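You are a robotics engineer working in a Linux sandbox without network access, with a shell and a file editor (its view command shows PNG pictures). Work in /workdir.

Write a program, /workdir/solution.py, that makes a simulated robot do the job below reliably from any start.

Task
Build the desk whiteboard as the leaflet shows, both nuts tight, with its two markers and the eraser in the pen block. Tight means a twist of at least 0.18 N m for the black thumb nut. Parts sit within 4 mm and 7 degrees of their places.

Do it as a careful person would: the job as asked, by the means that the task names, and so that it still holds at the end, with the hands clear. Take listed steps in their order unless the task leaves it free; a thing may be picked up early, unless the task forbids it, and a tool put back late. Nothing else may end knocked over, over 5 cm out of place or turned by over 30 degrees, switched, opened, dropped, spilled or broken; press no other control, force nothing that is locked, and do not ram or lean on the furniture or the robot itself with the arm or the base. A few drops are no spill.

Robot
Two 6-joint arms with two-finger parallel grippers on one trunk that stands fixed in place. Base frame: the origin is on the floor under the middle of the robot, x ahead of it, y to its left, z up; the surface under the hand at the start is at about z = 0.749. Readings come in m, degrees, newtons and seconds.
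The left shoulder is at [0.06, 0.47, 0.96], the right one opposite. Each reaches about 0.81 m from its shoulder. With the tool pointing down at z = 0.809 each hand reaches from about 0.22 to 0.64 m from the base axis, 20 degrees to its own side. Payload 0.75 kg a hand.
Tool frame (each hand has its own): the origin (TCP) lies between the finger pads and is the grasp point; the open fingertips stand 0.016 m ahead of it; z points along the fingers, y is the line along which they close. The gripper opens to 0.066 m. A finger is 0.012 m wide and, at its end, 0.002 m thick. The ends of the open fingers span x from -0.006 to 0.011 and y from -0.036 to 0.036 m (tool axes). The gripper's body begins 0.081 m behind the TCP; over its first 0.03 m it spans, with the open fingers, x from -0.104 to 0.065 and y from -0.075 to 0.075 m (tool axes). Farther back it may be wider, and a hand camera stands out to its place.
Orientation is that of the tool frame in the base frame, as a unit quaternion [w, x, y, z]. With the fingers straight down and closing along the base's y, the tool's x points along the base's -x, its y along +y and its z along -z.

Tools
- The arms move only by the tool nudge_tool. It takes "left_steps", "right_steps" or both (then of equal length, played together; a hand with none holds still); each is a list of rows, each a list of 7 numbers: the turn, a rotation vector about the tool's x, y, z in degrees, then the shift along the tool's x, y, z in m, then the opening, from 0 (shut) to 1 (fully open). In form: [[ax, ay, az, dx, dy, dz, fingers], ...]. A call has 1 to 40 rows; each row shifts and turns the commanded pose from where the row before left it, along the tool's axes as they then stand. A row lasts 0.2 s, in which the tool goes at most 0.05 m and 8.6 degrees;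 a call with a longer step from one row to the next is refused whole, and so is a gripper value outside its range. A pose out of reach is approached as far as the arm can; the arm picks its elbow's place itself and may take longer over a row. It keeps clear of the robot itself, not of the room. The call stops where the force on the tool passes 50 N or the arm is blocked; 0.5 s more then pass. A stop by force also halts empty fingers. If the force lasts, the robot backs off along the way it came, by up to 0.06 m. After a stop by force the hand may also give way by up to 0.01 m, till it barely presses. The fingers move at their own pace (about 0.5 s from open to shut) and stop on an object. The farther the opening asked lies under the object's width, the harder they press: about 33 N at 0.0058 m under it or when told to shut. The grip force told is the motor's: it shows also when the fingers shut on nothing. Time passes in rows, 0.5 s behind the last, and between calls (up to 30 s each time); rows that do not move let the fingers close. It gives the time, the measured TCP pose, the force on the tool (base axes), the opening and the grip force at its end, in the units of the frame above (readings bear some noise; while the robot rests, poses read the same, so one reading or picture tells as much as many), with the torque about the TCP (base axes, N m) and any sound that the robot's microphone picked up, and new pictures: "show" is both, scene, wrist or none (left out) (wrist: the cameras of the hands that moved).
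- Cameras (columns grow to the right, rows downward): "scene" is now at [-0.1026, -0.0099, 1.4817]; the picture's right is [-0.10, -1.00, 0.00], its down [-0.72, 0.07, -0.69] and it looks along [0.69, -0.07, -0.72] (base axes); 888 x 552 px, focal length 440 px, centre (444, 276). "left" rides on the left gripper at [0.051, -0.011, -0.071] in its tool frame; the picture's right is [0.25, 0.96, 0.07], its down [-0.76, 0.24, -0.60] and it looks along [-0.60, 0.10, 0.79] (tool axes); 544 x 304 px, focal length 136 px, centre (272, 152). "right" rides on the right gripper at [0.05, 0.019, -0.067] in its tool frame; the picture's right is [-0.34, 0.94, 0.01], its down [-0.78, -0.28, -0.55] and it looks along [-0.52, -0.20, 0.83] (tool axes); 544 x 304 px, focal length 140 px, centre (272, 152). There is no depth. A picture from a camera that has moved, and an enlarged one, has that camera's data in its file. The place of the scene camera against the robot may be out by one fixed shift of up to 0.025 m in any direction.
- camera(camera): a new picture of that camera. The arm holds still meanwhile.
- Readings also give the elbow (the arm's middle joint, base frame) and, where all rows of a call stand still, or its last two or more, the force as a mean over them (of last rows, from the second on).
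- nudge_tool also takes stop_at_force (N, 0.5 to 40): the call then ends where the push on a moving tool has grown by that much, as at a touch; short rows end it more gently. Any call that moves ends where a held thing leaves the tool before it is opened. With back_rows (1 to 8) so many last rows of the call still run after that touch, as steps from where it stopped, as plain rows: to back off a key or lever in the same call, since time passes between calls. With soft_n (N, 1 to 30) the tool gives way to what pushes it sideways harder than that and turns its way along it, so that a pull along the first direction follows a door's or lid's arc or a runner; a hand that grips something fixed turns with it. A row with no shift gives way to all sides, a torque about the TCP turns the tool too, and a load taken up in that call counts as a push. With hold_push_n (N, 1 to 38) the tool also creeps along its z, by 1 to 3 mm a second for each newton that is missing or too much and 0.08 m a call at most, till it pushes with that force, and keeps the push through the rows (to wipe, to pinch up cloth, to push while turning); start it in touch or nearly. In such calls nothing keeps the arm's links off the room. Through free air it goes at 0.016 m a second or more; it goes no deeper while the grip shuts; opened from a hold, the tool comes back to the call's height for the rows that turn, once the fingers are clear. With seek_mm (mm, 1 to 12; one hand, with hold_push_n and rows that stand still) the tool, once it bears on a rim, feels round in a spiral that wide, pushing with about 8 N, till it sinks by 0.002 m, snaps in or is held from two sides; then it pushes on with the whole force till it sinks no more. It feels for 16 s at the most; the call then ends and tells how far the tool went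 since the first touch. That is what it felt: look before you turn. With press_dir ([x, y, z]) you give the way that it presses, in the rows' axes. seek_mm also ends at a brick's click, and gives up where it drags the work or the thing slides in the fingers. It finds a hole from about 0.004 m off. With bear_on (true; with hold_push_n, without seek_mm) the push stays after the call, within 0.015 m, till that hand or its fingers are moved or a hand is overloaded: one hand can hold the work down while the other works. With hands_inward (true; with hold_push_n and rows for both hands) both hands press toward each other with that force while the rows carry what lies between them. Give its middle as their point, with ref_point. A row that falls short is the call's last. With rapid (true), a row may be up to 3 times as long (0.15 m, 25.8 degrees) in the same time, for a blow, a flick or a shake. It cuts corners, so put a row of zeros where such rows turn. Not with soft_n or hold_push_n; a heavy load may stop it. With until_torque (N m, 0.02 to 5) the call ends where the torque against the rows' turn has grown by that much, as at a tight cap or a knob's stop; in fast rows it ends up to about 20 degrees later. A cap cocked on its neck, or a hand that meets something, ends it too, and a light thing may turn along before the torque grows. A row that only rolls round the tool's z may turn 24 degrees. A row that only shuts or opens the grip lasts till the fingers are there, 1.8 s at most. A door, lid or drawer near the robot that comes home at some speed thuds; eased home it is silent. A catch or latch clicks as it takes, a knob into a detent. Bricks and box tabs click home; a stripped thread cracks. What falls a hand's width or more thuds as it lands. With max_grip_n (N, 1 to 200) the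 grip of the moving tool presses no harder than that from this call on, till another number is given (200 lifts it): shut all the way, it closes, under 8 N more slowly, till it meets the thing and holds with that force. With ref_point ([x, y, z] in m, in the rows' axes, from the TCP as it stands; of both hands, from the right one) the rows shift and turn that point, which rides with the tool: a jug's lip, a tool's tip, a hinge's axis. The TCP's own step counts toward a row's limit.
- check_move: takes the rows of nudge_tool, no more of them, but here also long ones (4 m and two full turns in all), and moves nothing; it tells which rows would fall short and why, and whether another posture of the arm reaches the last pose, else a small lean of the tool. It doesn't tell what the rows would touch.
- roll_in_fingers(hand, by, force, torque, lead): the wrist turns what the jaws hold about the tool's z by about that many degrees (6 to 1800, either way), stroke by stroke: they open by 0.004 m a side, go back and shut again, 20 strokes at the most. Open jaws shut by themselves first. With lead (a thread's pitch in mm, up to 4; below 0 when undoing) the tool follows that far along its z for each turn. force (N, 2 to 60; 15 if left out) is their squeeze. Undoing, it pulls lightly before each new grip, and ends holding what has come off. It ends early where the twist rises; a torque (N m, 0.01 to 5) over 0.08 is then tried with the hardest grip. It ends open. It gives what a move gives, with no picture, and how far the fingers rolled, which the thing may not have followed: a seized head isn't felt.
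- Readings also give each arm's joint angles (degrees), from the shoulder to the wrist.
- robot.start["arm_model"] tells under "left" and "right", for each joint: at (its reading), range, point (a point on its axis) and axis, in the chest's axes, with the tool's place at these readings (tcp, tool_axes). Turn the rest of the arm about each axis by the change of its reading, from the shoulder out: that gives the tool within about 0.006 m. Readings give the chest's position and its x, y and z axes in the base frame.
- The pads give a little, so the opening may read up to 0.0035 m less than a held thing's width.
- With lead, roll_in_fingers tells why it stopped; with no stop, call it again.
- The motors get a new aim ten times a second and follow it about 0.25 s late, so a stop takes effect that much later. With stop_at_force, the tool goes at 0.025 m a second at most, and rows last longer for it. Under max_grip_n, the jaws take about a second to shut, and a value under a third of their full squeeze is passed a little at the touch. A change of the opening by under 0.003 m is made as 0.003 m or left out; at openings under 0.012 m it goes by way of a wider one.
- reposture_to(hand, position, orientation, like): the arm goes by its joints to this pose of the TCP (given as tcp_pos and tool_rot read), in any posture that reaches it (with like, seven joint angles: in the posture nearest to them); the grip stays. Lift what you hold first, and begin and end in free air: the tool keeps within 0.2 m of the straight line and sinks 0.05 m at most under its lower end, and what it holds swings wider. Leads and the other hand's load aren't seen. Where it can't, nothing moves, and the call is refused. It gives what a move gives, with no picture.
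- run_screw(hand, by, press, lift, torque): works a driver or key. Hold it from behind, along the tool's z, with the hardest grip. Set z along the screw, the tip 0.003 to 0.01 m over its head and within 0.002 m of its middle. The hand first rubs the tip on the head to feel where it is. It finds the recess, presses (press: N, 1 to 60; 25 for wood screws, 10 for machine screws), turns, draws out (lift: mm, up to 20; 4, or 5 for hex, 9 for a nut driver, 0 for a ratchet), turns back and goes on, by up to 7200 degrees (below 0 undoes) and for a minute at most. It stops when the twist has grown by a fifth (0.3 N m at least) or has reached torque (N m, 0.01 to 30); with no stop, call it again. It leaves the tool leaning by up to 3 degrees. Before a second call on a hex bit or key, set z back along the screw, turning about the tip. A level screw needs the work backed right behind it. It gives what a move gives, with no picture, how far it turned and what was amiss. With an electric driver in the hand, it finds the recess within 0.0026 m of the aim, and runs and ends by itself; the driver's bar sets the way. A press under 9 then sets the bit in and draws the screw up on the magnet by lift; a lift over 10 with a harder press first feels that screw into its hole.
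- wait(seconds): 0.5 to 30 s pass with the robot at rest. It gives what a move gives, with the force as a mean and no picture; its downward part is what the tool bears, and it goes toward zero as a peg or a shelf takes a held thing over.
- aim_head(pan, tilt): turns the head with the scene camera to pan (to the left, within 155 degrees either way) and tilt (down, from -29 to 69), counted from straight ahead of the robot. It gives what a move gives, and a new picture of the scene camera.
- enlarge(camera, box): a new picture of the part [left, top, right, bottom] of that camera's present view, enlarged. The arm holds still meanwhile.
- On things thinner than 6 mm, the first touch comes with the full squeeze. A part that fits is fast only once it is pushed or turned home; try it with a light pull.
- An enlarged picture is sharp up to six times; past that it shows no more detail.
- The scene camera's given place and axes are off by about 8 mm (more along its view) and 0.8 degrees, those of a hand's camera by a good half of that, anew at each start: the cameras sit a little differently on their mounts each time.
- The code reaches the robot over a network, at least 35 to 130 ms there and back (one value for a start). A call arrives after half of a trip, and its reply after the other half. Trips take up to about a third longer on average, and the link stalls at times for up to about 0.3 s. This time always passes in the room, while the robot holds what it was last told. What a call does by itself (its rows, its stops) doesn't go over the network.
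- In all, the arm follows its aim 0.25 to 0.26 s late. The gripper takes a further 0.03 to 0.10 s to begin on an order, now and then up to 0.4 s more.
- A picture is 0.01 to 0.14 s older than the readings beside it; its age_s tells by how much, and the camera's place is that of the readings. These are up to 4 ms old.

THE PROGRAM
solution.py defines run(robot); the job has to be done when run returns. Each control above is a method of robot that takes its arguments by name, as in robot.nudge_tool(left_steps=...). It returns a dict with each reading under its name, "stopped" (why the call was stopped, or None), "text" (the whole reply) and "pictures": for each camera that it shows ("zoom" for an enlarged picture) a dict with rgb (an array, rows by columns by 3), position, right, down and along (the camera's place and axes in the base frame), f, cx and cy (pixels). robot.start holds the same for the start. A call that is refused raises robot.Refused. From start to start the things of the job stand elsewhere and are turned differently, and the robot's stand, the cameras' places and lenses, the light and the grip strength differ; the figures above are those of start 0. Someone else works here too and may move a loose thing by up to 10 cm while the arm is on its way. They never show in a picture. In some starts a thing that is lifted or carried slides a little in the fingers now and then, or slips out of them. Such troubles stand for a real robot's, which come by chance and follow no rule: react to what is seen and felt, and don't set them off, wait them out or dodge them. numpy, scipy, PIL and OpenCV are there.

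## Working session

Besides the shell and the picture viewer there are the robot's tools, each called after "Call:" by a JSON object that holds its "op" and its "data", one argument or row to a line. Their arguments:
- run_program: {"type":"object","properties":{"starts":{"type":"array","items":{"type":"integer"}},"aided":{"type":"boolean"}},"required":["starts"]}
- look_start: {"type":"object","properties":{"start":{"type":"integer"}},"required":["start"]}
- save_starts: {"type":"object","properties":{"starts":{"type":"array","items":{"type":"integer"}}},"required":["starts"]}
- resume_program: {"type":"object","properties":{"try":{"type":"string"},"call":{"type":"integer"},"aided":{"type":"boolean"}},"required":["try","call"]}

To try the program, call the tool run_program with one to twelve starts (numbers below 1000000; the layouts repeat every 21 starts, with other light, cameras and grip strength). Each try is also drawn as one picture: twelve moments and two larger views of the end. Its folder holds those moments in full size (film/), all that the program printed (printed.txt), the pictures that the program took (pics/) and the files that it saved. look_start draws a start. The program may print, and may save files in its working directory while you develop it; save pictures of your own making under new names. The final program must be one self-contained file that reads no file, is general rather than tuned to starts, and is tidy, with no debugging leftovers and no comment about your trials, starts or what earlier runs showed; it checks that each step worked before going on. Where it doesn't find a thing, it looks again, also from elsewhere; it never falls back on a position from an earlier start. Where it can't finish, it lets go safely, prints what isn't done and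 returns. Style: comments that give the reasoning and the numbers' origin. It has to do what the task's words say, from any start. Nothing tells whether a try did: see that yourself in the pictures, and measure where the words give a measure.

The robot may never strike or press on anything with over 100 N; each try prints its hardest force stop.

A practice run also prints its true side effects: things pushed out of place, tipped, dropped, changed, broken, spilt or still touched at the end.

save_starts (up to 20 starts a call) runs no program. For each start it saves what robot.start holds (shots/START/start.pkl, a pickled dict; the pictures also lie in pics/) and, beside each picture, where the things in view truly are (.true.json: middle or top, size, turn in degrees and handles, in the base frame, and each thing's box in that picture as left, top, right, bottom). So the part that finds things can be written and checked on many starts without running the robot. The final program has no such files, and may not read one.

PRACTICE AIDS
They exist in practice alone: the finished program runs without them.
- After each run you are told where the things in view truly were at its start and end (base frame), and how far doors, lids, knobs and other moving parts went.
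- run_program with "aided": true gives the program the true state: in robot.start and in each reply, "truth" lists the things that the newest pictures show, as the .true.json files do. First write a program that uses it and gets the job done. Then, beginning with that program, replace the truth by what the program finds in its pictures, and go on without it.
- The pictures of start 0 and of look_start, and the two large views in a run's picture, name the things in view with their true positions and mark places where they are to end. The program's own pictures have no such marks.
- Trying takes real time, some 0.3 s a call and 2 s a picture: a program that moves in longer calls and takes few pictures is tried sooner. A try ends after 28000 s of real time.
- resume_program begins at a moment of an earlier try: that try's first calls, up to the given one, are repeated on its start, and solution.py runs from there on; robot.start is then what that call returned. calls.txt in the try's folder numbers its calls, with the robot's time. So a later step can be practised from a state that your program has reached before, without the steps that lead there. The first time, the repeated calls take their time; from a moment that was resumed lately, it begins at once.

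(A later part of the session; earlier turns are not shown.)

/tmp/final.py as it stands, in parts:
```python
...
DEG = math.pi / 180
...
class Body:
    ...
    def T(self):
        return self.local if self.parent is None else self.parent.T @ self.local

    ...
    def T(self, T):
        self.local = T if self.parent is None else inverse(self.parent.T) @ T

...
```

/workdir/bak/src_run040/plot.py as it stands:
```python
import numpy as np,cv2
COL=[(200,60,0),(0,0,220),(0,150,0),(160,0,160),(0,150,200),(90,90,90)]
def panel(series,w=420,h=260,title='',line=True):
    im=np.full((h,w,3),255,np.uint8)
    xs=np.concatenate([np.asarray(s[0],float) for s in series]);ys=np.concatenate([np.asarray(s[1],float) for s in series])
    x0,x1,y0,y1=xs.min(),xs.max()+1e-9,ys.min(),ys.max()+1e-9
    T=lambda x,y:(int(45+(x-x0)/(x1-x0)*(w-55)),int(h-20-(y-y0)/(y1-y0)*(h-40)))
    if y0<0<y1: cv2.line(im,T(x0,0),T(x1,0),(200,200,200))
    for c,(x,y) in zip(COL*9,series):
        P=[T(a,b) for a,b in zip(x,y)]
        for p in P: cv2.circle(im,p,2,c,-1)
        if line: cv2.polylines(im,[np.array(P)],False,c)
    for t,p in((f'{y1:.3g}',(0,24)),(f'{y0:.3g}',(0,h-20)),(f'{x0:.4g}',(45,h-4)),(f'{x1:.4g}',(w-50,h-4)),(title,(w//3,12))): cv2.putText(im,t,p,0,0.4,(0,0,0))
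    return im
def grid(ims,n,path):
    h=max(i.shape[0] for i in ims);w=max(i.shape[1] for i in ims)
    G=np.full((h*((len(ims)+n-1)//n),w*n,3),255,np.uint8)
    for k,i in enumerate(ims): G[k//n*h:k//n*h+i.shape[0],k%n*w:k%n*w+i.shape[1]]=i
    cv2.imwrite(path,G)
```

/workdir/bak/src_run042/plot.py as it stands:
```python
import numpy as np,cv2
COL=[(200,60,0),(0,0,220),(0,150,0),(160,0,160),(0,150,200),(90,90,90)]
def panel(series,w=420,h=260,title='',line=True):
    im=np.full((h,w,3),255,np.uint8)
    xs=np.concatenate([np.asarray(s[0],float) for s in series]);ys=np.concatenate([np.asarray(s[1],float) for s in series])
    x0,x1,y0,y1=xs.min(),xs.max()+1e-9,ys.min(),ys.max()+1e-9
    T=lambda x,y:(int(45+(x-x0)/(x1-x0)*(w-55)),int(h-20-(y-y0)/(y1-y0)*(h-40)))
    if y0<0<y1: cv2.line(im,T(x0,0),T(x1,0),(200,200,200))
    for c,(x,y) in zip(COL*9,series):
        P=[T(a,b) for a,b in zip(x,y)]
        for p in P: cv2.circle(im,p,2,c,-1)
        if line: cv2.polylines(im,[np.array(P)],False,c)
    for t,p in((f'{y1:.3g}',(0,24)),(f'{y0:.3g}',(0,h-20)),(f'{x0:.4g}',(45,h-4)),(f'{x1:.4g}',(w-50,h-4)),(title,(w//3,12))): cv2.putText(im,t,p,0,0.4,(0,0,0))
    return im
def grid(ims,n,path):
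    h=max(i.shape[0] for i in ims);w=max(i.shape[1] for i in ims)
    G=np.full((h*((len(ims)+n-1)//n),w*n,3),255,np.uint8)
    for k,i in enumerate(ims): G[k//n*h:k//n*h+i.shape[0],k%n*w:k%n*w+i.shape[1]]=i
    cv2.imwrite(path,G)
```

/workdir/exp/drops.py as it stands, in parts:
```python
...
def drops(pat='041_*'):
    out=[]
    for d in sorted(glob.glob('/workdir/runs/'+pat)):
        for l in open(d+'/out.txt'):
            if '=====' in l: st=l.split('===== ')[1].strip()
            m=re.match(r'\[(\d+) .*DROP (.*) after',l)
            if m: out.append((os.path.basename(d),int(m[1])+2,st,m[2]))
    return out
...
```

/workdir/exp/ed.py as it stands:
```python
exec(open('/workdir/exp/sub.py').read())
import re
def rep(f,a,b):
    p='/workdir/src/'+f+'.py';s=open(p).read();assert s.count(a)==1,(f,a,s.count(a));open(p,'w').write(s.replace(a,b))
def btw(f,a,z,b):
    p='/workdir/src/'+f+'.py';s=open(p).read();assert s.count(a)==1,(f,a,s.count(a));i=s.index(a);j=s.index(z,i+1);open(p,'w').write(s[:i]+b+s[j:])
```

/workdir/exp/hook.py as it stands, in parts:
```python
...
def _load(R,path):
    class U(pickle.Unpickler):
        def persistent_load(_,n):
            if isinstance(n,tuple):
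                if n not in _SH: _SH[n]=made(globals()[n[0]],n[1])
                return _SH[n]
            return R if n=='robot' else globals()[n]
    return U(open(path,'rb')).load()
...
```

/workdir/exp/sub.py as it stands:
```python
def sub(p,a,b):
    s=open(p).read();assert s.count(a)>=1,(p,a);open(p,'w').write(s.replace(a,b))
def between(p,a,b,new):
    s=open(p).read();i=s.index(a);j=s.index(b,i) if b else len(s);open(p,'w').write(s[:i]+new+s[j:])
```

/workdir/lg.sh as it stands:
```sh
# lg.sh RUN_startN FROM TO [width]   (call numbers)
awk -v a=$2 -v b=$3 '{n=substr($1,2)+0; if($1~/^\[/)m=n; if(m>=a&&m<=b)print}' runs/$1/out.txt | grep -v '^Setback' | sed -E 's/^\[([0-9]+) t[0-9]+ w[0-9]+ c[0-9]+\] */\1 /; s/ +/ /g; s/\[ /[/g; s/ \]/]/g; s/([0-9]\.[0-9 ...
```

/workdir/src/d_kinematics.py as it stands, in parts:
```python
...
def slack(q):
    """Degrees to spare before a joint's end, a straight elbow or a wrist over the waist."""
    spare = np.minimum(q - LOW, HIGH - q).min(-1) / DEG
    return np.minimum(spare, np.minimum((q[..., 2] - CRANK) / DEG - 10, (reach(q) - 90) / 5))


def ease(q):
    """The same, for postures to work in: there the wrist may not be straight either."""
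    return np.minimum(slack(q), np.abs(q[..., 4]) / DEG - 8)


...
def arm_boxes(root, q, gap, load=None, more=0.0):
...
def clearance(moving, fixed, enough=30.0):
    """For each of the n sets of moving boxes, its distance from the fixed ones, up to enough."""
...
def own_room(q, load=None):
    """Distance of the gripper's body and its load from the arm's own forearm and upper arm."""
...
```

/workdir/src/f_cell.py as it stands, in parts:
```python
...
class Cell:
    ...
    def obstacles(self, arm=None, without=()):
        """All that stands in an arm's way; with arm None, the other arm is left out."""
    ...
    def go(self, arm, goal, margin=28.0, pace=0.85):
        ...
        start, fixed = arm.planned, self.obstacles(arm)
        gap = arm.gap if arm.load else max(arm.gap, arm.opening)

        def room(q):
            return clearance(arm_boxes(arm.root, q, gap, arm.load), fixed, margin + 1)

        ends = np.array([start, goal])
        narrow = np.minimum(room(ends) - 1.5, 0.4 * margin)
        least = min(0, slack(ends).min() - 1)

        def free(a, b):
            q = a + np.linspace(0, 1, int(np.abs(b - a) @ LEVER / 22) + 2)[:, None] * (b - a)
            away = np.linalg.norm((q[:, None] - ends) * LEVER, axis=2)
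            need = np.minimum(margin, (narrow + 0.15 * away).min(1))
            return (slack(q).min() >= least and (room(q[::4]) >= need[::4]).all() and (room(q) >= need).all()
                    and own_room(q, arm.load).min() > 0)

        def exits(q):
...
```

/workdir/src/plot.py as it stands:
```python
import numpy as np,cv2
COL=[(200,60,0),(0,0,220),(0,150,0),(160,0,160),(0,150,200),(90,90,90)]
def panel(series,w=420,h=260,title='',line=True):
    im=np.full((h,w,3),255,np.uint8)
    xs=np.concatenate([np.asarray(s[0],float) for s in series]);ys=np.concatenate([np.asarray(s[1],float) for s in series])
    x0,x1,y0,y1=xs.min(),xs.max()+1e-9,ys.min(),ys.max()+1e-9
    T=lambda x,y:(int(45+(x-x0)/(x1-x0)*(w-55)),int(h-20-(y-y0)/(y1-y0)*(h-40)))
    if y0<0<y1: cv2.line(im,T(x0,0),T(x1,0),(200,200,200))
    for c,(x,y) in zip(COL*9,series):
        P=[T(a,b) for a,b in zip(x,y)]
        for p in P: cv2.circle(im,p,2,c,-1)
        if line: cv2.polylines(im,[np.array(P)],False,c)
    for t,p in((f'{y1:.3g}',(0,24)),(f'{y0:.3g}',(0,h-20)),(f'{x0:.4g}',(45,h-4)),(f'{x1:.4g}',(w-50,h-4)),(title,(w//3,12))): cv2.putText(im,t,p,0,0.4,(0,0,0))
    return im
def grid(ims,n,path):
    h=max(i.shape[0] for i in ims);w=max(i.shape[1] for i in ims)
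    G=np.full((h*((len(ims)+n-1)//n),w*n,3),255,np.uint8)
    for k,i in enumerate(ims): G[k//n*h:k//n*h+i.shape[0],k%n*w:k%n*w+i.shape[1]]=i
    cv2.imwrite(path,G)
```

```bash
cd /workdir && cat src/e_arm.py; sed -n '/^def route/,$p' src/d_kinematics.py; cat exp/drops.py | head -40
```

```text
OPEN = 66.0
FULL, WEAK = 200, 4      # limits of the grip (N): none, and one that lets a part pivot between the fingers
# A joint sags under the arm's weight, and its friction, which grows with that load, holds it behind
# its command. Degrees per N m, degrees, degrees per N m: fitted to commands against readings, they
# tell where the hand comes to rest to about a millimetre.
SAG = np.array([0, 0.14, 0.108, 0.48, 0.33, 4]) * DEG
STICK = np.array([0.12, 0.06, 0.33, 0.13, 0.18, 0.19]) * DEG
RUB = np.array([0, 0.091, 0.02, 0.1, 0, 0]) * DEG


def burden(q):
    """The torque of the arm's weight on each joint (N m), from a lumped mass on each long link and the hand."""
    _, fore, rolled, _, tool = links(np.eye(4), q)
    J, torque = joint_twists(np.eye(4), q), np.zeros(6)
    for kg, point, joints in ((0.8, 0.7 * fore[:3, 3], 2), (0.75, 0.35 * fore[:3, 3] + 0.65 * rolled[:3, 3], 3),
                              (0.9, apply(tool, (-8, 0, -105)), 6)):
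        x, y, _ = point - tool[:3, 3]
        torque[:joints] -= 9.81e-3 * kg * (J[2] + J[3] * y - J[4] * x)[:joints]
    return torque


class Setback(Exception):
    """A step did not work; the caller may try it another way."""


class Stopped(Setback):
    """An arm's move has been cut short."""


class Arm:
    """One arm: its command, its readings and where its hand truly is."""

    def __init__(self, robot, name):
        self.robot, self.name = robot, name
        self.side = 1 if name == "left" else -1
        self.nominal = pose((60, 470 * self.side, 960))
        self.base = self.root = self.nominal      # calibrated shoulder; the same, trimmed for the place at hand
        self.zero = np.zeros(6)                   # true joint angles less the read ones
        self.aim = self.from_readings(robot.start["arm_model"][name]["at"])
        self.wish, self.drive, self.bias = self.aim, np.zeros(6), np.zeros(6)
        self.opening, self.squeeze, self.load, self.lost_track = OPEN, FULL, None, True
        self.nudges = 0                           # calls since the command was last set by the joints
        self.twin = None                          # the other arm
        self.way_out = None                       # a pose in free air, a straight line away from the work at hand
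        self.hand, self.doubt = Body(name + " hand"), spread(10, 4)
        self.note(robot.start)
        data = robot.start["pictures"][name]
        self.mount = inverse(forward(self.nominal, self.aim)) @ camera_pose(data)
        self.camera = Camera(name, data, self.mount, self.hand)

    @property
    def q(self):
        return self.read + self.zero

    @property
    def planned(self):
        return self.wish + self.zero

    @property
    def flip(self):
        return 1 if self.planned[4] > 0 else -1

    def from_readings(self, angles):
        return np.array(angles)[[0, 1, 3, 4, 5, 6]] * np.array([-self.side, 1, 1, -self.side, 1, -self.side]) * DEG

    def to_readings(self, q):
        angles = q / DEG * np.array([-self.side, 1, 1, -self.side, 1, -self.side])
        return np.insert(angles, 2, 0).tolist()

    def note(self, reply):
        # Joints read to 0.1 degrees (1 mm at the hand), the tool's place to 0.1 mm: use both.
        q = self.from_readings(reply[self.name + "_joint angles"])
        w, x, y, z = reply[self.name + "_tool_rot"]
        told = pose(1000 * np.array(reply[self.name + "_tcp_pos"]), Rotation.from_quat([x, y, z, w]).as_matrix())
        J, weight = joint_twists(self.nominal, q), 1 / np.r_[[0.1] * 3, [0.06 * DEG] * 3] ** 2
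        miss = twist_between(forward(self.nominal, q), told)
        self.read = q + np.linalg.solve((J.T * weight) @ J + np.eye(6) / (0.04 * DEG) ** 2, J.T @ (weight * miss))
        self.gap = 1000 * reply[self.name + "_finger_gap"]
        self.force = np.array(reply[self.name + "_ft_force"])
        self.torque = np.array(reply[self.name + "_ft_torque"])
        self.place_hand()

    def place_hand(self):
        self.hand.T = forward(self.root, self.q)

    def trim(self):
        """Take over a hand pose that pictures have corrected, for the moves close by."""
        self.root = self.hand.T @ inverse(forward(self.root, self.q)) @ self.root
        self.doubt = spread(0.6, 0.15)

    def play(self):
        """Covariance of the hand from the waist: its zero error fades as the elbow straightens from 35 degrees."""
        fade = np.clip((40 - self.q[2] / DEG) / 20, 0, 1)
        swing = joint_twists(self.root, self.q)[:, 0] * (0.05 * DEG + 0.7 * fade * abs(self.zero[0]))
        return np.outer(swing, swing)

    def lag(self):
        return norm((self.hand.T - forward(self.root, self.planned))[:3, 3])

    def posture(self, T):
        return backward(self.root, T, self.flip)

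    def send(self, aims):
        """One row of nudge_tool for each aim, or more where a step is too long for one."""
        steps, last = [], self.aim
        for aim in aims:
            step = twist_between(forward(self.nominal, last), forward(self.nominal, aim))
            n = 1 + int(max(norm(step[:3]) / 49, norm(step[3:]) / (8.4 * DEG)))
            steps += [last + (aim - last) * (k + 1) / n for k in range(n)]
            last = aim
        for first in range(0, len(steps), 40):
            path = forward(self.nominal, np.array([self.aim] + steps[first:first + 40]))
            rows = [np.r_[rotation_vector(S[:3, :3]) / DEG, S[:3, 3] / 1000, self.opening / OPEN].tolist()
                    for S in inverse(path[:-1]) @ path[1:]]
            reply = self.robot.nudge_tool(**{self.name + "_steps": rows}, max_grip_n=self.squeeze)
            self.aim, self.nudges = steps[first:first + 40][-1], self.nudges + 1
            if reply["stopped"]:
                self.twin.nudges = math.inf       # a stop also moves its command, to where it has sagged
            if self.squeeze == WEAK and "left the tool" in (reply["stopped"] or ""):
                # Weak fingers are slow and lose touch with a pivoting part at times, which does no harm.
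                self.command(self.aim)
            else:
                self.heed(reply)

    def command(self, aim):
        """Set the command by the joints. Rows only change it, so this is also the way to make it known."""
        T = forward(self.nominal, aim)
        x, y, z, w = Rotation.from_matrix(T[:3, :3]).as_quat().tolist()
        self.lost_track = True      # in case the move is refused
        self.heed(self.robot.reposture_to(hand=self.name, position=(T[:3, 3] / 1000).tolist(),
                                          orientation=[w, x, y, z], like=self.to_readings(aim)))
        self.aim, self.lost_track, self.nudges = aim, False, 0

    def refresh(self):
        """The command strays from the sum of its rows by some hundredths of a degree a call: set it anew at times."""
        if self.nudges > 10:
            self.command(self.aim)

    def command_any(self, postures):
        """Go to the first of these postures that the robot finds a way to."""
        for q in postures:
            try:
                self.command(self.aim_for(q))
                return q
            except self.robot.Refused:
                self.robot.say("    refused", q / DEG)  #DEV
                continue
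        raise Setback(f"the {self.name} wrist does not turn over")

    def heed(self, reply):
        self.note(reply)
        if reply["stopped"]:
            self.aim = self.wish = self.read
            self.lost_track = True
            if self.way_out is None:
                self.way_out = up(back(self.hand.T, 30), 30)
            raise Stopped(f"the {self.name} arm was stopped: {reply['stopped']}")

    def relax(self):
        """Command the posture that the arm has, so that it presses on nothing."""
        self.bias, self.drive, self.wish = np.zeros(6), np.zeros(6), self.read
        self.command(self.aim_for(self.q))

    def aim_for(self, q):
        """The command that brings the joints to q next, against friction and sag."""
        wish = q - self.zero
        self.drive = np.clip(self.drive + (wish - self.wish) / (0.1 * DEG), -1, 1)
        self.wish = wish
        load = burden(wish)
        return wish + (STICK + RUB * np.abs(load)) * self.drive - SAG * load - self.bias

    def follow(self, postures, learn=0.0, opening=None):
        """Go through these postures, one a row, once the fingers have that opening.

        In free air, learn a share of what is missed at the end."""
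        pause, self.opening = ([], self.opening) if opening is None else ([self.aim], opening)
        self.send(pause + [self.aim_for(q) for q in postures])
        self.bias = np.clip(self.bias + learn * (self.read - self.wish), -1.2 * DEG, 1.2 * DEG)

    def leg(self, a, b, pace):
        """Postures along a straight leg in joint space; pace 1 is a row's limit."""
        t = np.linspace(0, 1, 41)
        T = forward(self.root, a + t[:, None] * (b - a))
        step = twist_between(T[:-1], T[1:])
        rows = np.maximum(np.linalg.norm(step[:, :3], axis=1) / 47, np.linalg.norm(step[:, 3:], axis=1) / (8 * DEG))
        rows = np.r_[0, np.cumsum(np.maximum(rows, np.abs(b - a).max() / 40 / (14 * DEG)))]
        return [a + s * (b - a) for s in np.interp(eased(rows[-1] / pace) * rows[-1], rows, t)]

    def line(self, goal, step=8.0, start=None):
        """Postures along a straight line of the tool, at about so many mm a row."""
        start = forward(self.root, self.planned) if start is None else start
        way = twist_between(start, goal)
        rows = max(norm(way[:3]) + 200 * norm(way[3:]), effort(self.posture(goal) - self.posture(start)) / 2) / step
        postures = [self.posture(twisted(start, s * way)) for s in eased(rows)]
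        if np.abs(np.diff([self.posture(start)] + postures, axis=0)).max() > 25 * DEG:
            raise Setback(f"the {self.name} arm can't follow a straight line here")
        return postures

    def arrive(self, goal, onward, good, tries=5):
        """Come to rest at a pose, as if on the way onward from there, till good() holds.

        A short correction only makes the joints stick and jump. So each of them is drawn back a
        little and brought in the same way again, which repeats to about 0.6 mm."""
        q = self.posture(goal)
        run = q - self.posture(shifted(goal, -onward))
        run = np.copysign(np.maximum(np.abs(run), 0.22 * DEG), run)
        for n in range(tries):
            self.follow([q - k * run for k in (0.7, 1, 1, 0.55, 0.2, 0)], 0.35)
            self.robot.say("    arrive", tw(goal, self.hand.T), "bias", self.bias / DEG)  #DEV
            if good():
                return True
        return False

    def travel(self, corners, pace):
        # Rows leave the posture to the arm, which may choose another one where the wrist passes
        # straight (the two rolls then share an axis). That stretch is made by the joints.
        rows = []
        for a, b in zip(corners, corners[1:]):
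            if a[4] * b[4] < 0:
                before, *beyond = (a + np.clip((k * np.sign(b[4]) * DEG - a[4]) / (b[4] - a[4]), 0, 1) * (b - a)
                                   for k in (-12, 12, 18, 9, 25))
                self.follow(rows + self.leg(a, before, pace))
                rows, a = [], self.command_any(beyond)
            rows += self.leg(a, b, pace)
        self.follow(rows, 0.3)

    def grip(self, opening):
        self.opening, self.squeeze = float(np.clip(opening, 0, OPEN)), FULL
        self.send([self.aim] * 2)


def effort(step):
    """How far the busiest joint alone would move the fingers in this step.

    The joints trail their commands by different times. So where they work against each other, the
    fingers stray from their way by up to a quarter of a row's effort."""
    return (np.abs(step) * LEVER * (1, 1, 1, 1, 1, 0.7)).max(-1)


def gently(postures):
    """The way through these postures, from the first one, in rows with an effort of 15 mm."""
    rows = np.r_[0, np.cumsum(effort(np.diff(postures, axis=0)))] / 15
    return np.column_stack([np.interp(eased(rows[-1]) * rows[-1], rows, joint) for joint in postures.T])


def eased(rows):
    """Shares of a way for about that many rows at full speed, with a soft start and end."""
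    n = int(math.ceil(rows + 1.2))
    speed = np.minimum(1, np.minimum(np.arange(n) + 1, n - np.arange(n)) / 2.5)
    return np.cumsum(speed) / speed.sum()
def route(start, goal, free, exits, tries=250):
    """Joint-space corners from start to goal, or None.

    free(a, b) tells whether a straight leg is clear; exits(q) suggests first steps away from an end."""
    if free(start, goal):
        return [start, goal]
    trees = [([start], [0]), ([goal], [0])]

    def nearest(tree, q):
        return int(np.argmin((((np.array(tree[0]) - q) * LEVER) ** 2).sum(1)))

    def branch(tree, k):
        return [tree[0][k]] + (branch(tree, tree[1][k]) if k else [])

    first = [exits(start), exits(goal)]
    for n in range(tries):
        this, other = trees[n % 2], trees[1 - n % 2]
        # The clutter is on the desk, so aim mostly at postures with the shoulder drawn back and up.
        aim = start + RANDOM.uniform(-0.1, 1.1) * (goal - start)
        aim += RANDOM.normal(size=6) * np.array([15, 10, 15, 25, 20, 25]) * DEG * (0.5 + n / 100)
        aim[1] -= RANDOM.uniform(0, 45) * DEG
        k = nearest(this, np.clip(aim, LOW + 0.1, HIGH - 0.1))
        step = np.clip(aim, LOW + 0.1, HIGH - 0.1) - this[0][k]
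        q = this[0][k] + step * min(1, RANDOM.uniform(60, 400) / norm(step * LEVER))
        if n // 2 < len(first[n % 2]):
            q = first[n % 2][n // 2]
            k = nearest(this, q)
        if ease(q) < 3 or not free(this[0][k], q):
            continue
        this[0].append(q)
        this[1].append(k)
        j = nearest(other, q)
        if free(q, other[0][j]):
            path = branch(this, len(this[0]) - 1)[::-1] + branch(other, j)
            path = path[::-1] if n % 2 else path
            short = [0]
            while short[-1] < len(path) - 1:
                short.append(next(k for k in range(len(path) - 1, short[-1], -1)
                                  if k == short[-1] + 1 or free(path[short[-1]], path[k])))
            return [path[k] for k in short]
    return None
# all drops of the drills: DROPS=[(run, call, step, kind)], pair(run,call) -> builder, pano before, pano after, truth
exec(open('/workdir/exp/pano.py').read())
import re
def drops(pat='041_*'):
    out=[]
    for d in sorted(glob.glob('/workdir/runs/'+pat)):
        for l in open(d+'/out.txt'):
            if '=====' in l: st=l.split('===== ')[1].strip()
            m=re.match(r'\[(\d+) .*DROP (.*) after',l)
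            if m: out.append((os.path.basename(d),int(m[1])+2,st,m[2]))
    return out
def pano_at(run,rng,cam):
    L=logof(run)
    for i in rng:
        if all(l['name']=='enlarge' and l['args']['camera']=='scene' for l in L[i:i+6]) and L[i]['args']['box'][0]==0 and L[i+3]['args']['box'][0]==0 and L[i+3]['args']['box'][1]>L[i]['args']['box'][1]: break
    else: return None,None
    t=[dict(l['pics']['zoom'],rgb=cv2.imread(l['pics']['zoom']['file'])[...,::-1]) for l in L[i:i+6]]
    tr={}
    for l in L[i:i+6]:
        for u in l['r'].get('truth',[]):
            if 'size' in u: tr[u['name'],tuple(u['centre'])]=u
    return Picture({**t[0],'rgb':np.vstack([np.hstack([x['rgb'] for x in t[k:k+3]]) for k in (0,3)])},cam),list(tr.values())
def pair(run,n):
    tag=os.path.basename(glob.glob('/workdir/runs/%s/state_rec_*_%d.pkl'%(run,n))[0])[6:-4]
    b=_load(R0,'/workdir/runs/%s/state_%s.pkl'%(run,tag));L=logof(run)
    A,ta=pano_at(run,range(n,0,-1),b.cell.eye);B,tb=pano_at(run,range(n,len(L)-6),b.cell.eye)
    k=[i for i in range(n,len(L)) if L[i]['name']=='enlarge'][0]
    part=[a.load for a in b.cell.arms if a.load][0]
    for a in b.cell.arms:
        if a.load: b.lose_load(a)
        a.note(L[k-1]['r'])
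    tt=[t for t in tb if KIND.get(t['name'])==part.name.split()[-1] and part.name in t['name'] and not any(u['name']==t['name'] and norm(np.subtract(u['centre'],t['centre']))<.002 for u in ta)]
    return b,part,A,B,tt
```

```bash
cd /workdir && ls runs/042_start112/ | head -20; tail -12 exp/drops.py; cat > /tmp/t1.py <<'E'
exec(open('/workdir/exp/drops.py').read())
b=_load(R0,'/workdir/runs/042_start112/state_rec_%s.pkl'%os.path.basename(sorted(glob.glob('/workdir/runs/042_start112/state_rec_*'))[2])[10:-4])
c=b.cell;a=c.arms[0]
print(np.rint(a.planned/DEG),a.load,a.gap,a.opening)
q=a.planned
print('slack',slack(q[None]),'own',own_room(q[None]),'ease',ease(q),'room',clearance(arm_boxes(a.root,q[None],max(a.gap,a.opening)),c.obstacles(a),60))
for p in c.parts: print(p.name,p.found,len(p.haunts))
print(a.hand.T[:3,3])
E
OMP_NUM_THREADS=1 python3 /tmp/t1.py; sed -n '/^def own_room/,/^def route/p;/^def slack/,/^$/p;/^def ease/,/^$/p' src/d_kinematics.py
```

```text
calls.txt
case
film
film.png
fit
log.pkl
out.txt
pics
printed.txt
solution.py
state_cal_84.pkl
state_fail_left_post_129.pkl
state_fail_right_post_137.pkl
state_left_post_131.pkl
state_rec_left_post_121.pkl
state_rec_left_post_124.pkl
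state_rec_left_post_125.pkl
state_rec_left_post_126.pkl
state_rec_left_post_127.pkl
state_rec_left_post_128.pkl
    return Picture({**t[0],'rgb':np.vstack([np.hstack([x['rgb'] for x in t[k:k+3]]) for k in (0,3)])},cam),list(tr.values())
def pair(run,n):
    tag=os.path.basename(glob.glob('/workdir/runs/%s/state_rec_*_%d.pkl'%(run,n))[0])[6:-4]
    b=_load(R0,'/workdir/runs/%s/state_%s.pkl'%(run,tag));L=logof(run)
    A,ta=pano_at(run,range(n,0,-1),b.cell.eye);B,tb=pano_at(run,range(n,len(L)-6),b.cell.eye)
    k=[i for i in range(n,len(L)) if L[i]['name']=='enlarge'][0]
    part=[a.load for a in b.cell.arms if a.load][0]
    for a in b.cell.arms:
        if a.load: b.lose_load(a)
        a.note(L[k-1]['r'])
    tt=[t for t in tb if KIND.get(t['name'])==part.name.split()[-1] and part.name in t['name'] and not any(u['name']==t['name'] and norm(np.subtract(u['centre'],t['centre']))<.002 for u in ta)]
    return b,part,A,B,tt
def slack(q):
    """Degrees to spare before a joint's end, a straight elbow or a wrist over the waist."""
    spare = np.minimum(q - LOW, HIGH - q).min(-1) / DEG
    return np.minimum(spare, np.minimum((q[..., 2] - CRANK) / DEG - 10, (reach(q) - 90) / 5))

def ease(q):
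    """The same, for postures to work in: there the wrist may not be straight either."""
    return np.minimum(slack(q), np.abs(q[..., 4]) / DEG - 8)

def own_room(q, load=None):
    """Distance of the gripper's body and its load from the arm's own forearm and upper arm."""
    upper, fore, rolled, _, tool = links(np.eye(4), q)
    room = 30.0
    for frame, hulls in ((upper, ARM_HULLS[0]), (fore, ARM_HULLS[1]), (rolled, grown(ARM_HULLS[2], -12))):
        T = inverse(frame) @ tool
        sets = [placed(T, PALM[[0, 2, 3]])] + ([placed(T @ load.local, grown(load.shape.hulls, 8))] if load else [])
        room = np.minimum(room, clearance(joined(sets), placed(np.eye(4), hulls)))
    return room


def surroundings(scale):
    """Keep-out boxes in the foot's frame: desk, leaning leaflet, desk things behind and left, cabinet."""
    return spans((-600, 900, -900, 1200, -200, -BOARD * scale), (135, 500, -150, 360, -10, 25),
                 (150, 500, -150, 360, 0, 70), (175, 500, -150, 360, 0, 140), (215, 500, -150, 360, 0, 280),
                 (260, 600, -900, 1200, 0, 170), (-300, 600, 440, 1200, -10, 30), (-250, 600, -1200, -510, -10, 130),
                 (470, 600, -1200, 1200, 0, 900))


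# The robot's own deck, the turrets of the arms and the mast of the head (base frame).
TRUNK = spans((-300, 182, -650, 650, 740, 838), (-40, 150, 385, 555, 830, 990), (-40, 150, -555, -385, 830, 990),
              (-300, 0, -120, 120, 830, 1600))


def route(start, goal, free, exits, tries=250):Traceback (most recent call last):
  File "/tmp/t1.py", line 2, in <module>
    b=_load(R0,'/workdir/runs/042_start112/state_rec_%s.pkl'%os.path.basename(sorted(glob.glob('/workdir/runs/042_start112/state_rec_*'))[2])[10:-4])
            ^^
NameError: name 'R0' is not defined
```

```bash
cd /workdir && cat exp/pano.py | head -12; head -8 exp/r6.py; grep -n "def state" -A6 exp/*.py | head -12; head -30 exp/cases.py
```

```text
import sys
_n=__name__;__name__='x'
exec(open('/workdir/exp/fallen.py').read())
_L={}
def logof(run):
    if run not in _L:
        d='/workdir/runs/'+run;L=pickle.load(open(d+'/log.pkl','rb'))[1]
        F=sorted(glob.glob(d+'/pics/*.png'),key=lambda f:(int(os.path.basename(f).split('_')[0]),f));F=F[len(F)-sum(len(l['pics']) for l in L):]
        k=0
        for l in L:
            for c in sorted(l['pics']): l['pics'][c]['file']=F[k];k+=1
        _L[run]=L
# search after each drill drop: python3 exp/r6.py kinds [pattern]
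exec(open('/workdir/exp/drops.py').read())
from plot import grid
R0=Quiet();ims=[];TRACE=[]
for run,n,st,kind in drops(*sys.argv[2:3]):
    if kind.split()[-1] not in sys.argv[1].split(','): continue
    b,part,A,B,tt=pair(run,n);cell=b.cell
    if tt and tt[0]['centre'][2]>.95: continue
exp/e9.py:10:def state(R,a,tag,goal=None):
exp/e9.py-11-    R.say('   ',tag,'err',tw(forward(a.root,a.planned) if goal is None else goal,a.hand.T),'dq',(a.read-a.aim)/DEG,'F',a.force,'tau',joint_twists(a.nominal,a.read).T@np.r_[a.force/1000,a.torque],'gap %.1f'%a.gap)
exp/e9.py-12-def take(R,c,job):
exp/e9.py-13-    part=job.part;plan=Plan(c,job);a,G,w,q=plan.first_grip(lambda a,T:0)
exp/e9.py-14-    a.opening=min(OPEN,w+ROOMY);c.go(a,q);state(R,a,'pre');R.tag='take'
exp/e9.py-15-    T0=part.T;c.survey({part:spread([2,2,.5],[.5,.5,2])},[(a.camera,corners(part),3),(c.eye,corners(part),5)]);R.say('  moved',tw(T0,part.T))
exp/e9.py-16-    T=part.T@G
--
exp/fallen.py:2:def state(run,tag):
exp/fallen.py-3-    return _load(Quiet(),glob.glob('/workdir/runs/%s/state_%s_*.pkl'%(run,tag.replace(' ','_')))[0])
exp/fallen.py-4-FACES={'up':STANDING,'side':LYING,'side2':LYING.T,'down':UPSIDE_DOWN,'end':ON_END,'end2':ON_END.T}
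exp/fallen.py-5-USE={'post':'side side2 end end2','rail':'up side','cork':'side','panel':'side','bar':'up side down','sign':'side down','nut':'up side down','block':'up side side2 down','eraser':'up side down end','blue marker':'side'}
exec(open('/workdir/exp/dev.py').read());exec(open('/workdir/exp/devrun.py').read());exec(open('/workdir/exp/hook.py').read())
class Quiet:
    tag='';verbose=False
    def say(s,*a):
        if s.verbose: print(*a)
    def fitlog(s,tag,fit,pics,text='',big=0):
        s.fit=fit
        if s.verbose: print(tag,'%.2f %d'%fit.support(),text)
_F={}
def case(path):
    path=glob.glob('/workdir/runs/'+path)[0] if path[0]!='/' else path
    d=path.split('/case/')[0]
    if d not in _F:
        F=sorted(glob.glob(d+'/pics/*.png'),key=lambda f:(int(os.path.basename(f).split('_')[0]),f))
        _F[d]=F[len(F)-sum(len(l['pics']) for l in pickle.load(open(d+'/log.pkl','rb'))[1]):]
    cell,args,pics=_load(Quiet(),path)
    pics=[Picture(dict(p,rgb=cv2.imread(_F[d][p['k']])[...,::-1]),c) for c,p in pics]
    cell.still_pictures=lambda v:pics
    return cell,args,pics
def showfit(cell,pics,cols=2,w=750,things=None):
    fit=Fit(pics,things or cell.things(),cell.occluders(),{},tries=1,spacing=7)
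    from plot import grid
    grid([cv2.resize(i,(w,int(w*i.shape[0]/i.shape[1])),interpolation=cv2.INTER_AREA) for i in [draw(fit,p,2) for p in pics]],cols,'/workdir/v/p.png')
```

```bash
cd /workdir && sed -i 's/R0/Quiet()/' /tmp/t1.py && OMP_NUM_THREADS=1 python3 /tmp/t1.py; grep -n "^12[0-5]" runs/042_start112/calls.txt | cut -c1-200; sed -n '/^LOW/p;/^HIGH/p;/^LEVER/p' src/d_kinematics.py
```

```text
[ -35.   51.   27.   43.  124. -108.] None 0.0 0.0
slack [2.04] own [-4.42] ease 2.0402894592385836 room [60.]
block True 0
blue marker True 0
red marker True 0
cork True 0
panel True 0
eraser True 0
sign True 0
bar True 0
rail True 0
rail True 0
post False 0
post True 0
nut True 0
nut True 0
[ 518.82  292.66 1023.77]
120:120 184.4 s nudge_tool
121:121 185.7 s nudge_tool
122:122 186.8 s wait
123:123 187.7 s reposture_to
124:124 191.2 s nudge_tool
125:125 194.1 s wait
LOW = np.array([-175, -104, 2, -175, -105, -175]) * DEG
HIGH = np.array([175, 70, 178, 175, 126, 175]) * DEG
LEVER = np.array([700, 700, 500, 200, 260, 150.0])     # mm that the hand and its load move per radian
```

```bash
cd /workdir && python3 - <<'E'
exec(open('/workdir/exp/ed.py').read())
rep('f_cell',"least = min(0, slack(ends).min() - 1)\n","least, closest = min(0, slack(ends).min() - 1), min(0, own_room(ends, arm.load).min() - 1)\n")
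rep('f_cell',"and own_room(q, arm.load).min() > 0)","and own_room(q, arm.load).min() > closest)")
E
sh lg.sh 042_start90 514 560 150 | grep -v 'spot\|usual' | head -50; echo; sh lg.sh 042_start96 403 440 150 | grep -v 'spot\|usual' | head -30; grep -A12 "=====" runs/042_start96/out.txt | tail -3 | cut -c1-150; tail -5 runs/042_start96/printed.txt | cut -c1-300
```

```text
514 fit survey held sup 0.8 1032 rail 0.6 151 trim[-0.2 -0.3 -0.1 -0.1 0.2 -0.0]
514 slid [0.0 -0.0 -0.0 0.5 0.0 -0.0] least 0.63
514 build left inf end [0. 0.] [0. 0. 0. 0. 0. 0.]
514 hand over [-9.1 -27.8 6.9] z [0.8 0.5 -0.] y [-0. 0. 1.] [[-29.0, 18.0, 72.0, -45.0, 74.0, 41.0], [54.0, 19.0, 64.0, -4.0, 41.0, 68.0]]
514 DROP rail after 94 at [-62. 216. 130.]
516 SETBACK the left arm was stopped: the held thing left the tool heed:1051 < send:1017 < follow:1071 < travel:1119 < go:1427 < hand_over:2569 < brin
527 foot [-0.0 0. 0.] [1.3 0.2 0.1] 0.75
527 search rail m 16.8 s 0.6 True [-43. 219. 17.] up [-0. -0. 1.]
530 fit survey look sup 0.7 249 trim[-0.4 -0.1 0. -0.0 0.0 -0.0]
534 fit inspect rail sup 0.7 456 [61, 26] least 0.672 hand 0.759 [0.4 0.2 -0.0 1.0 0.4 0.0]
534 plan rail direct inf take inf build [2.7 4.1] best inf
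534 aside rail inf None
534 plan rail direct inf take inf build [2.7 4.1] best inf
534 SETBACK no grip on the rail leads to its place take:2506 < bring:2790 < build_in:2950 < step:2969 < <lambda>:3255 < persist:3056
543 foot [0.0 -0.0 0.] [1.3 0.1 0.1] 0.73
546 fit survey look sup 0.8 215 trim[-0.1 0.3 -0.0 -0.2 0.1 -0.0]
550 fit inspect rail sup 0.6 427 [49, 24] least 0.576 hand 0.688 [-0.0 0.0 -0.2 -0.6 -0.2 0.0]
550 plan rail direct inf take inf build [2.7 4.1] best inf
550 aside rail inf None
550 plan rail direct inf take inf build [2.7 4.1] best inf
550 SETBACK no grip on the rail leads to its place take:2506 < bring:2790 < build_in:2950 < step:2969 < <lambda>:3255 < persist:3056
559 foot [-0.0 0.0 -0.] [1.3 0.1 0.1] 0.73

403 fit survey held sup 0.7 870 cork 0.8 113 trim[0.2 0.3 -0.0 0.1 0.2 -0.1]
403 slid [0.3 -0.0 -0.1 0.0 -0.1 -0.2] least 0.72
403 build right inf end [0. 0.] [0. 0. 0. 0. 0. 0.]
403 hand over [-7.0 23.4 16.5] z [0.9 -0.2 0.] y [-0. -0. -1.] [[41.0, 30.0, 75.0, 78.0, 54.0, 125.0], [-56.0, 12.0, 69.0, 26.0, 69.0, -73.0]]
403 DROP cork after 60 at [14. -242. 104.]
404 !! nudge_tool ['heard: thud']
405 SETBACK the right arm was stopped: the held thing left the tool heed:1051 < send:1017 < follow:1071 < travel:1119 < go:1427 < hand_over:2569 < bri
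416 foot [-0. 0.0 -0.0] [1.7 0.3 0.3] 0.73
416 gone panel 0.2 97 0.21
416 gone eraser 0.0 67 0.08
416 search cork m 14.7 s 0.8 True [-59. -301. 3.] up [-0.1 0.9 -0.]
416 search panel m 12.1 s 0.7 True lean [-77. -418. 1.] up [0.0 1. 0.0]
416 search eraser m 0.0 s 0.0 False lean [-100. -403. 13.] up [-0.0 -0.1 0.9]
419 fit survey look sup 0.7 193 trim[0.6 0.4 0.3 0.1 0.0 0.2]
422 fit inspect cork sup 0.7 270 [40] least 0.711 hand 0.737 [0.2 -0.1 0.0 -0.6 -0.0 0.1]
422 plan cork direct inf take inf build [3.8 3.1] best inf
422 aside cork inf None
422 plan cork direct inf take inf build [3.8 3.1] best inf
422 SETBACK no grip on the cork leads to its place take:2506 < bring:2790 < build_in:2950 < step:2969 < <lambda>:3255 < persist:3056
431 foot [-0. -0.0 0.0] [1.7 0.2 0.3] 0.73
431 search eraser m 0.0 s 0.0 False lean [-100. -403. 13.] up [-0.0 -0.1 0.9]
434 fit survey look sup 0.7 170 trim[-0.0 0.0 0.7 0.0 -0.1 0.0]
437 fit inspect cork sup 0.8 253 [41] least 0.733 hand 0.745 [-0.1 -0.1 0.0 -0.0 0.0 -0.1]
437 plan cork direct inf take inf build [3.8 3.1] best inf
437 aside cork inf None
437 plan cork direct inf take inf build [3.8 3.1] best inf
437 SETBACK no grip on the cork leads to its place take:2506 < bring:2790 < build_in:2950 < step:2969 < <lambda>:3255 < persist:3056
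[397 t542 w807 c100]     near err [ 0.05 -0.19  0.79  0.2  -0.08 -0.28] F [ 2. -0.  4.] M [-0.05  0.29 -0.11] gap 20.8
[398 t544 w808 c100]     at err [-1.17 -0.63 -1.23  0.07  0.07 -0.2 ] F [-1. -2.  4.] M [-0.01  0.31 -0.1 ] gap 20.8
[399 t545 w810 c100]     shut on 5.7 err [-1.83 -0.22 -1.94 -0.03  0.16 -0.12] F [-8. -2.  2.] M [ 0.22 -0.21 -0.09] gap 4.5
```

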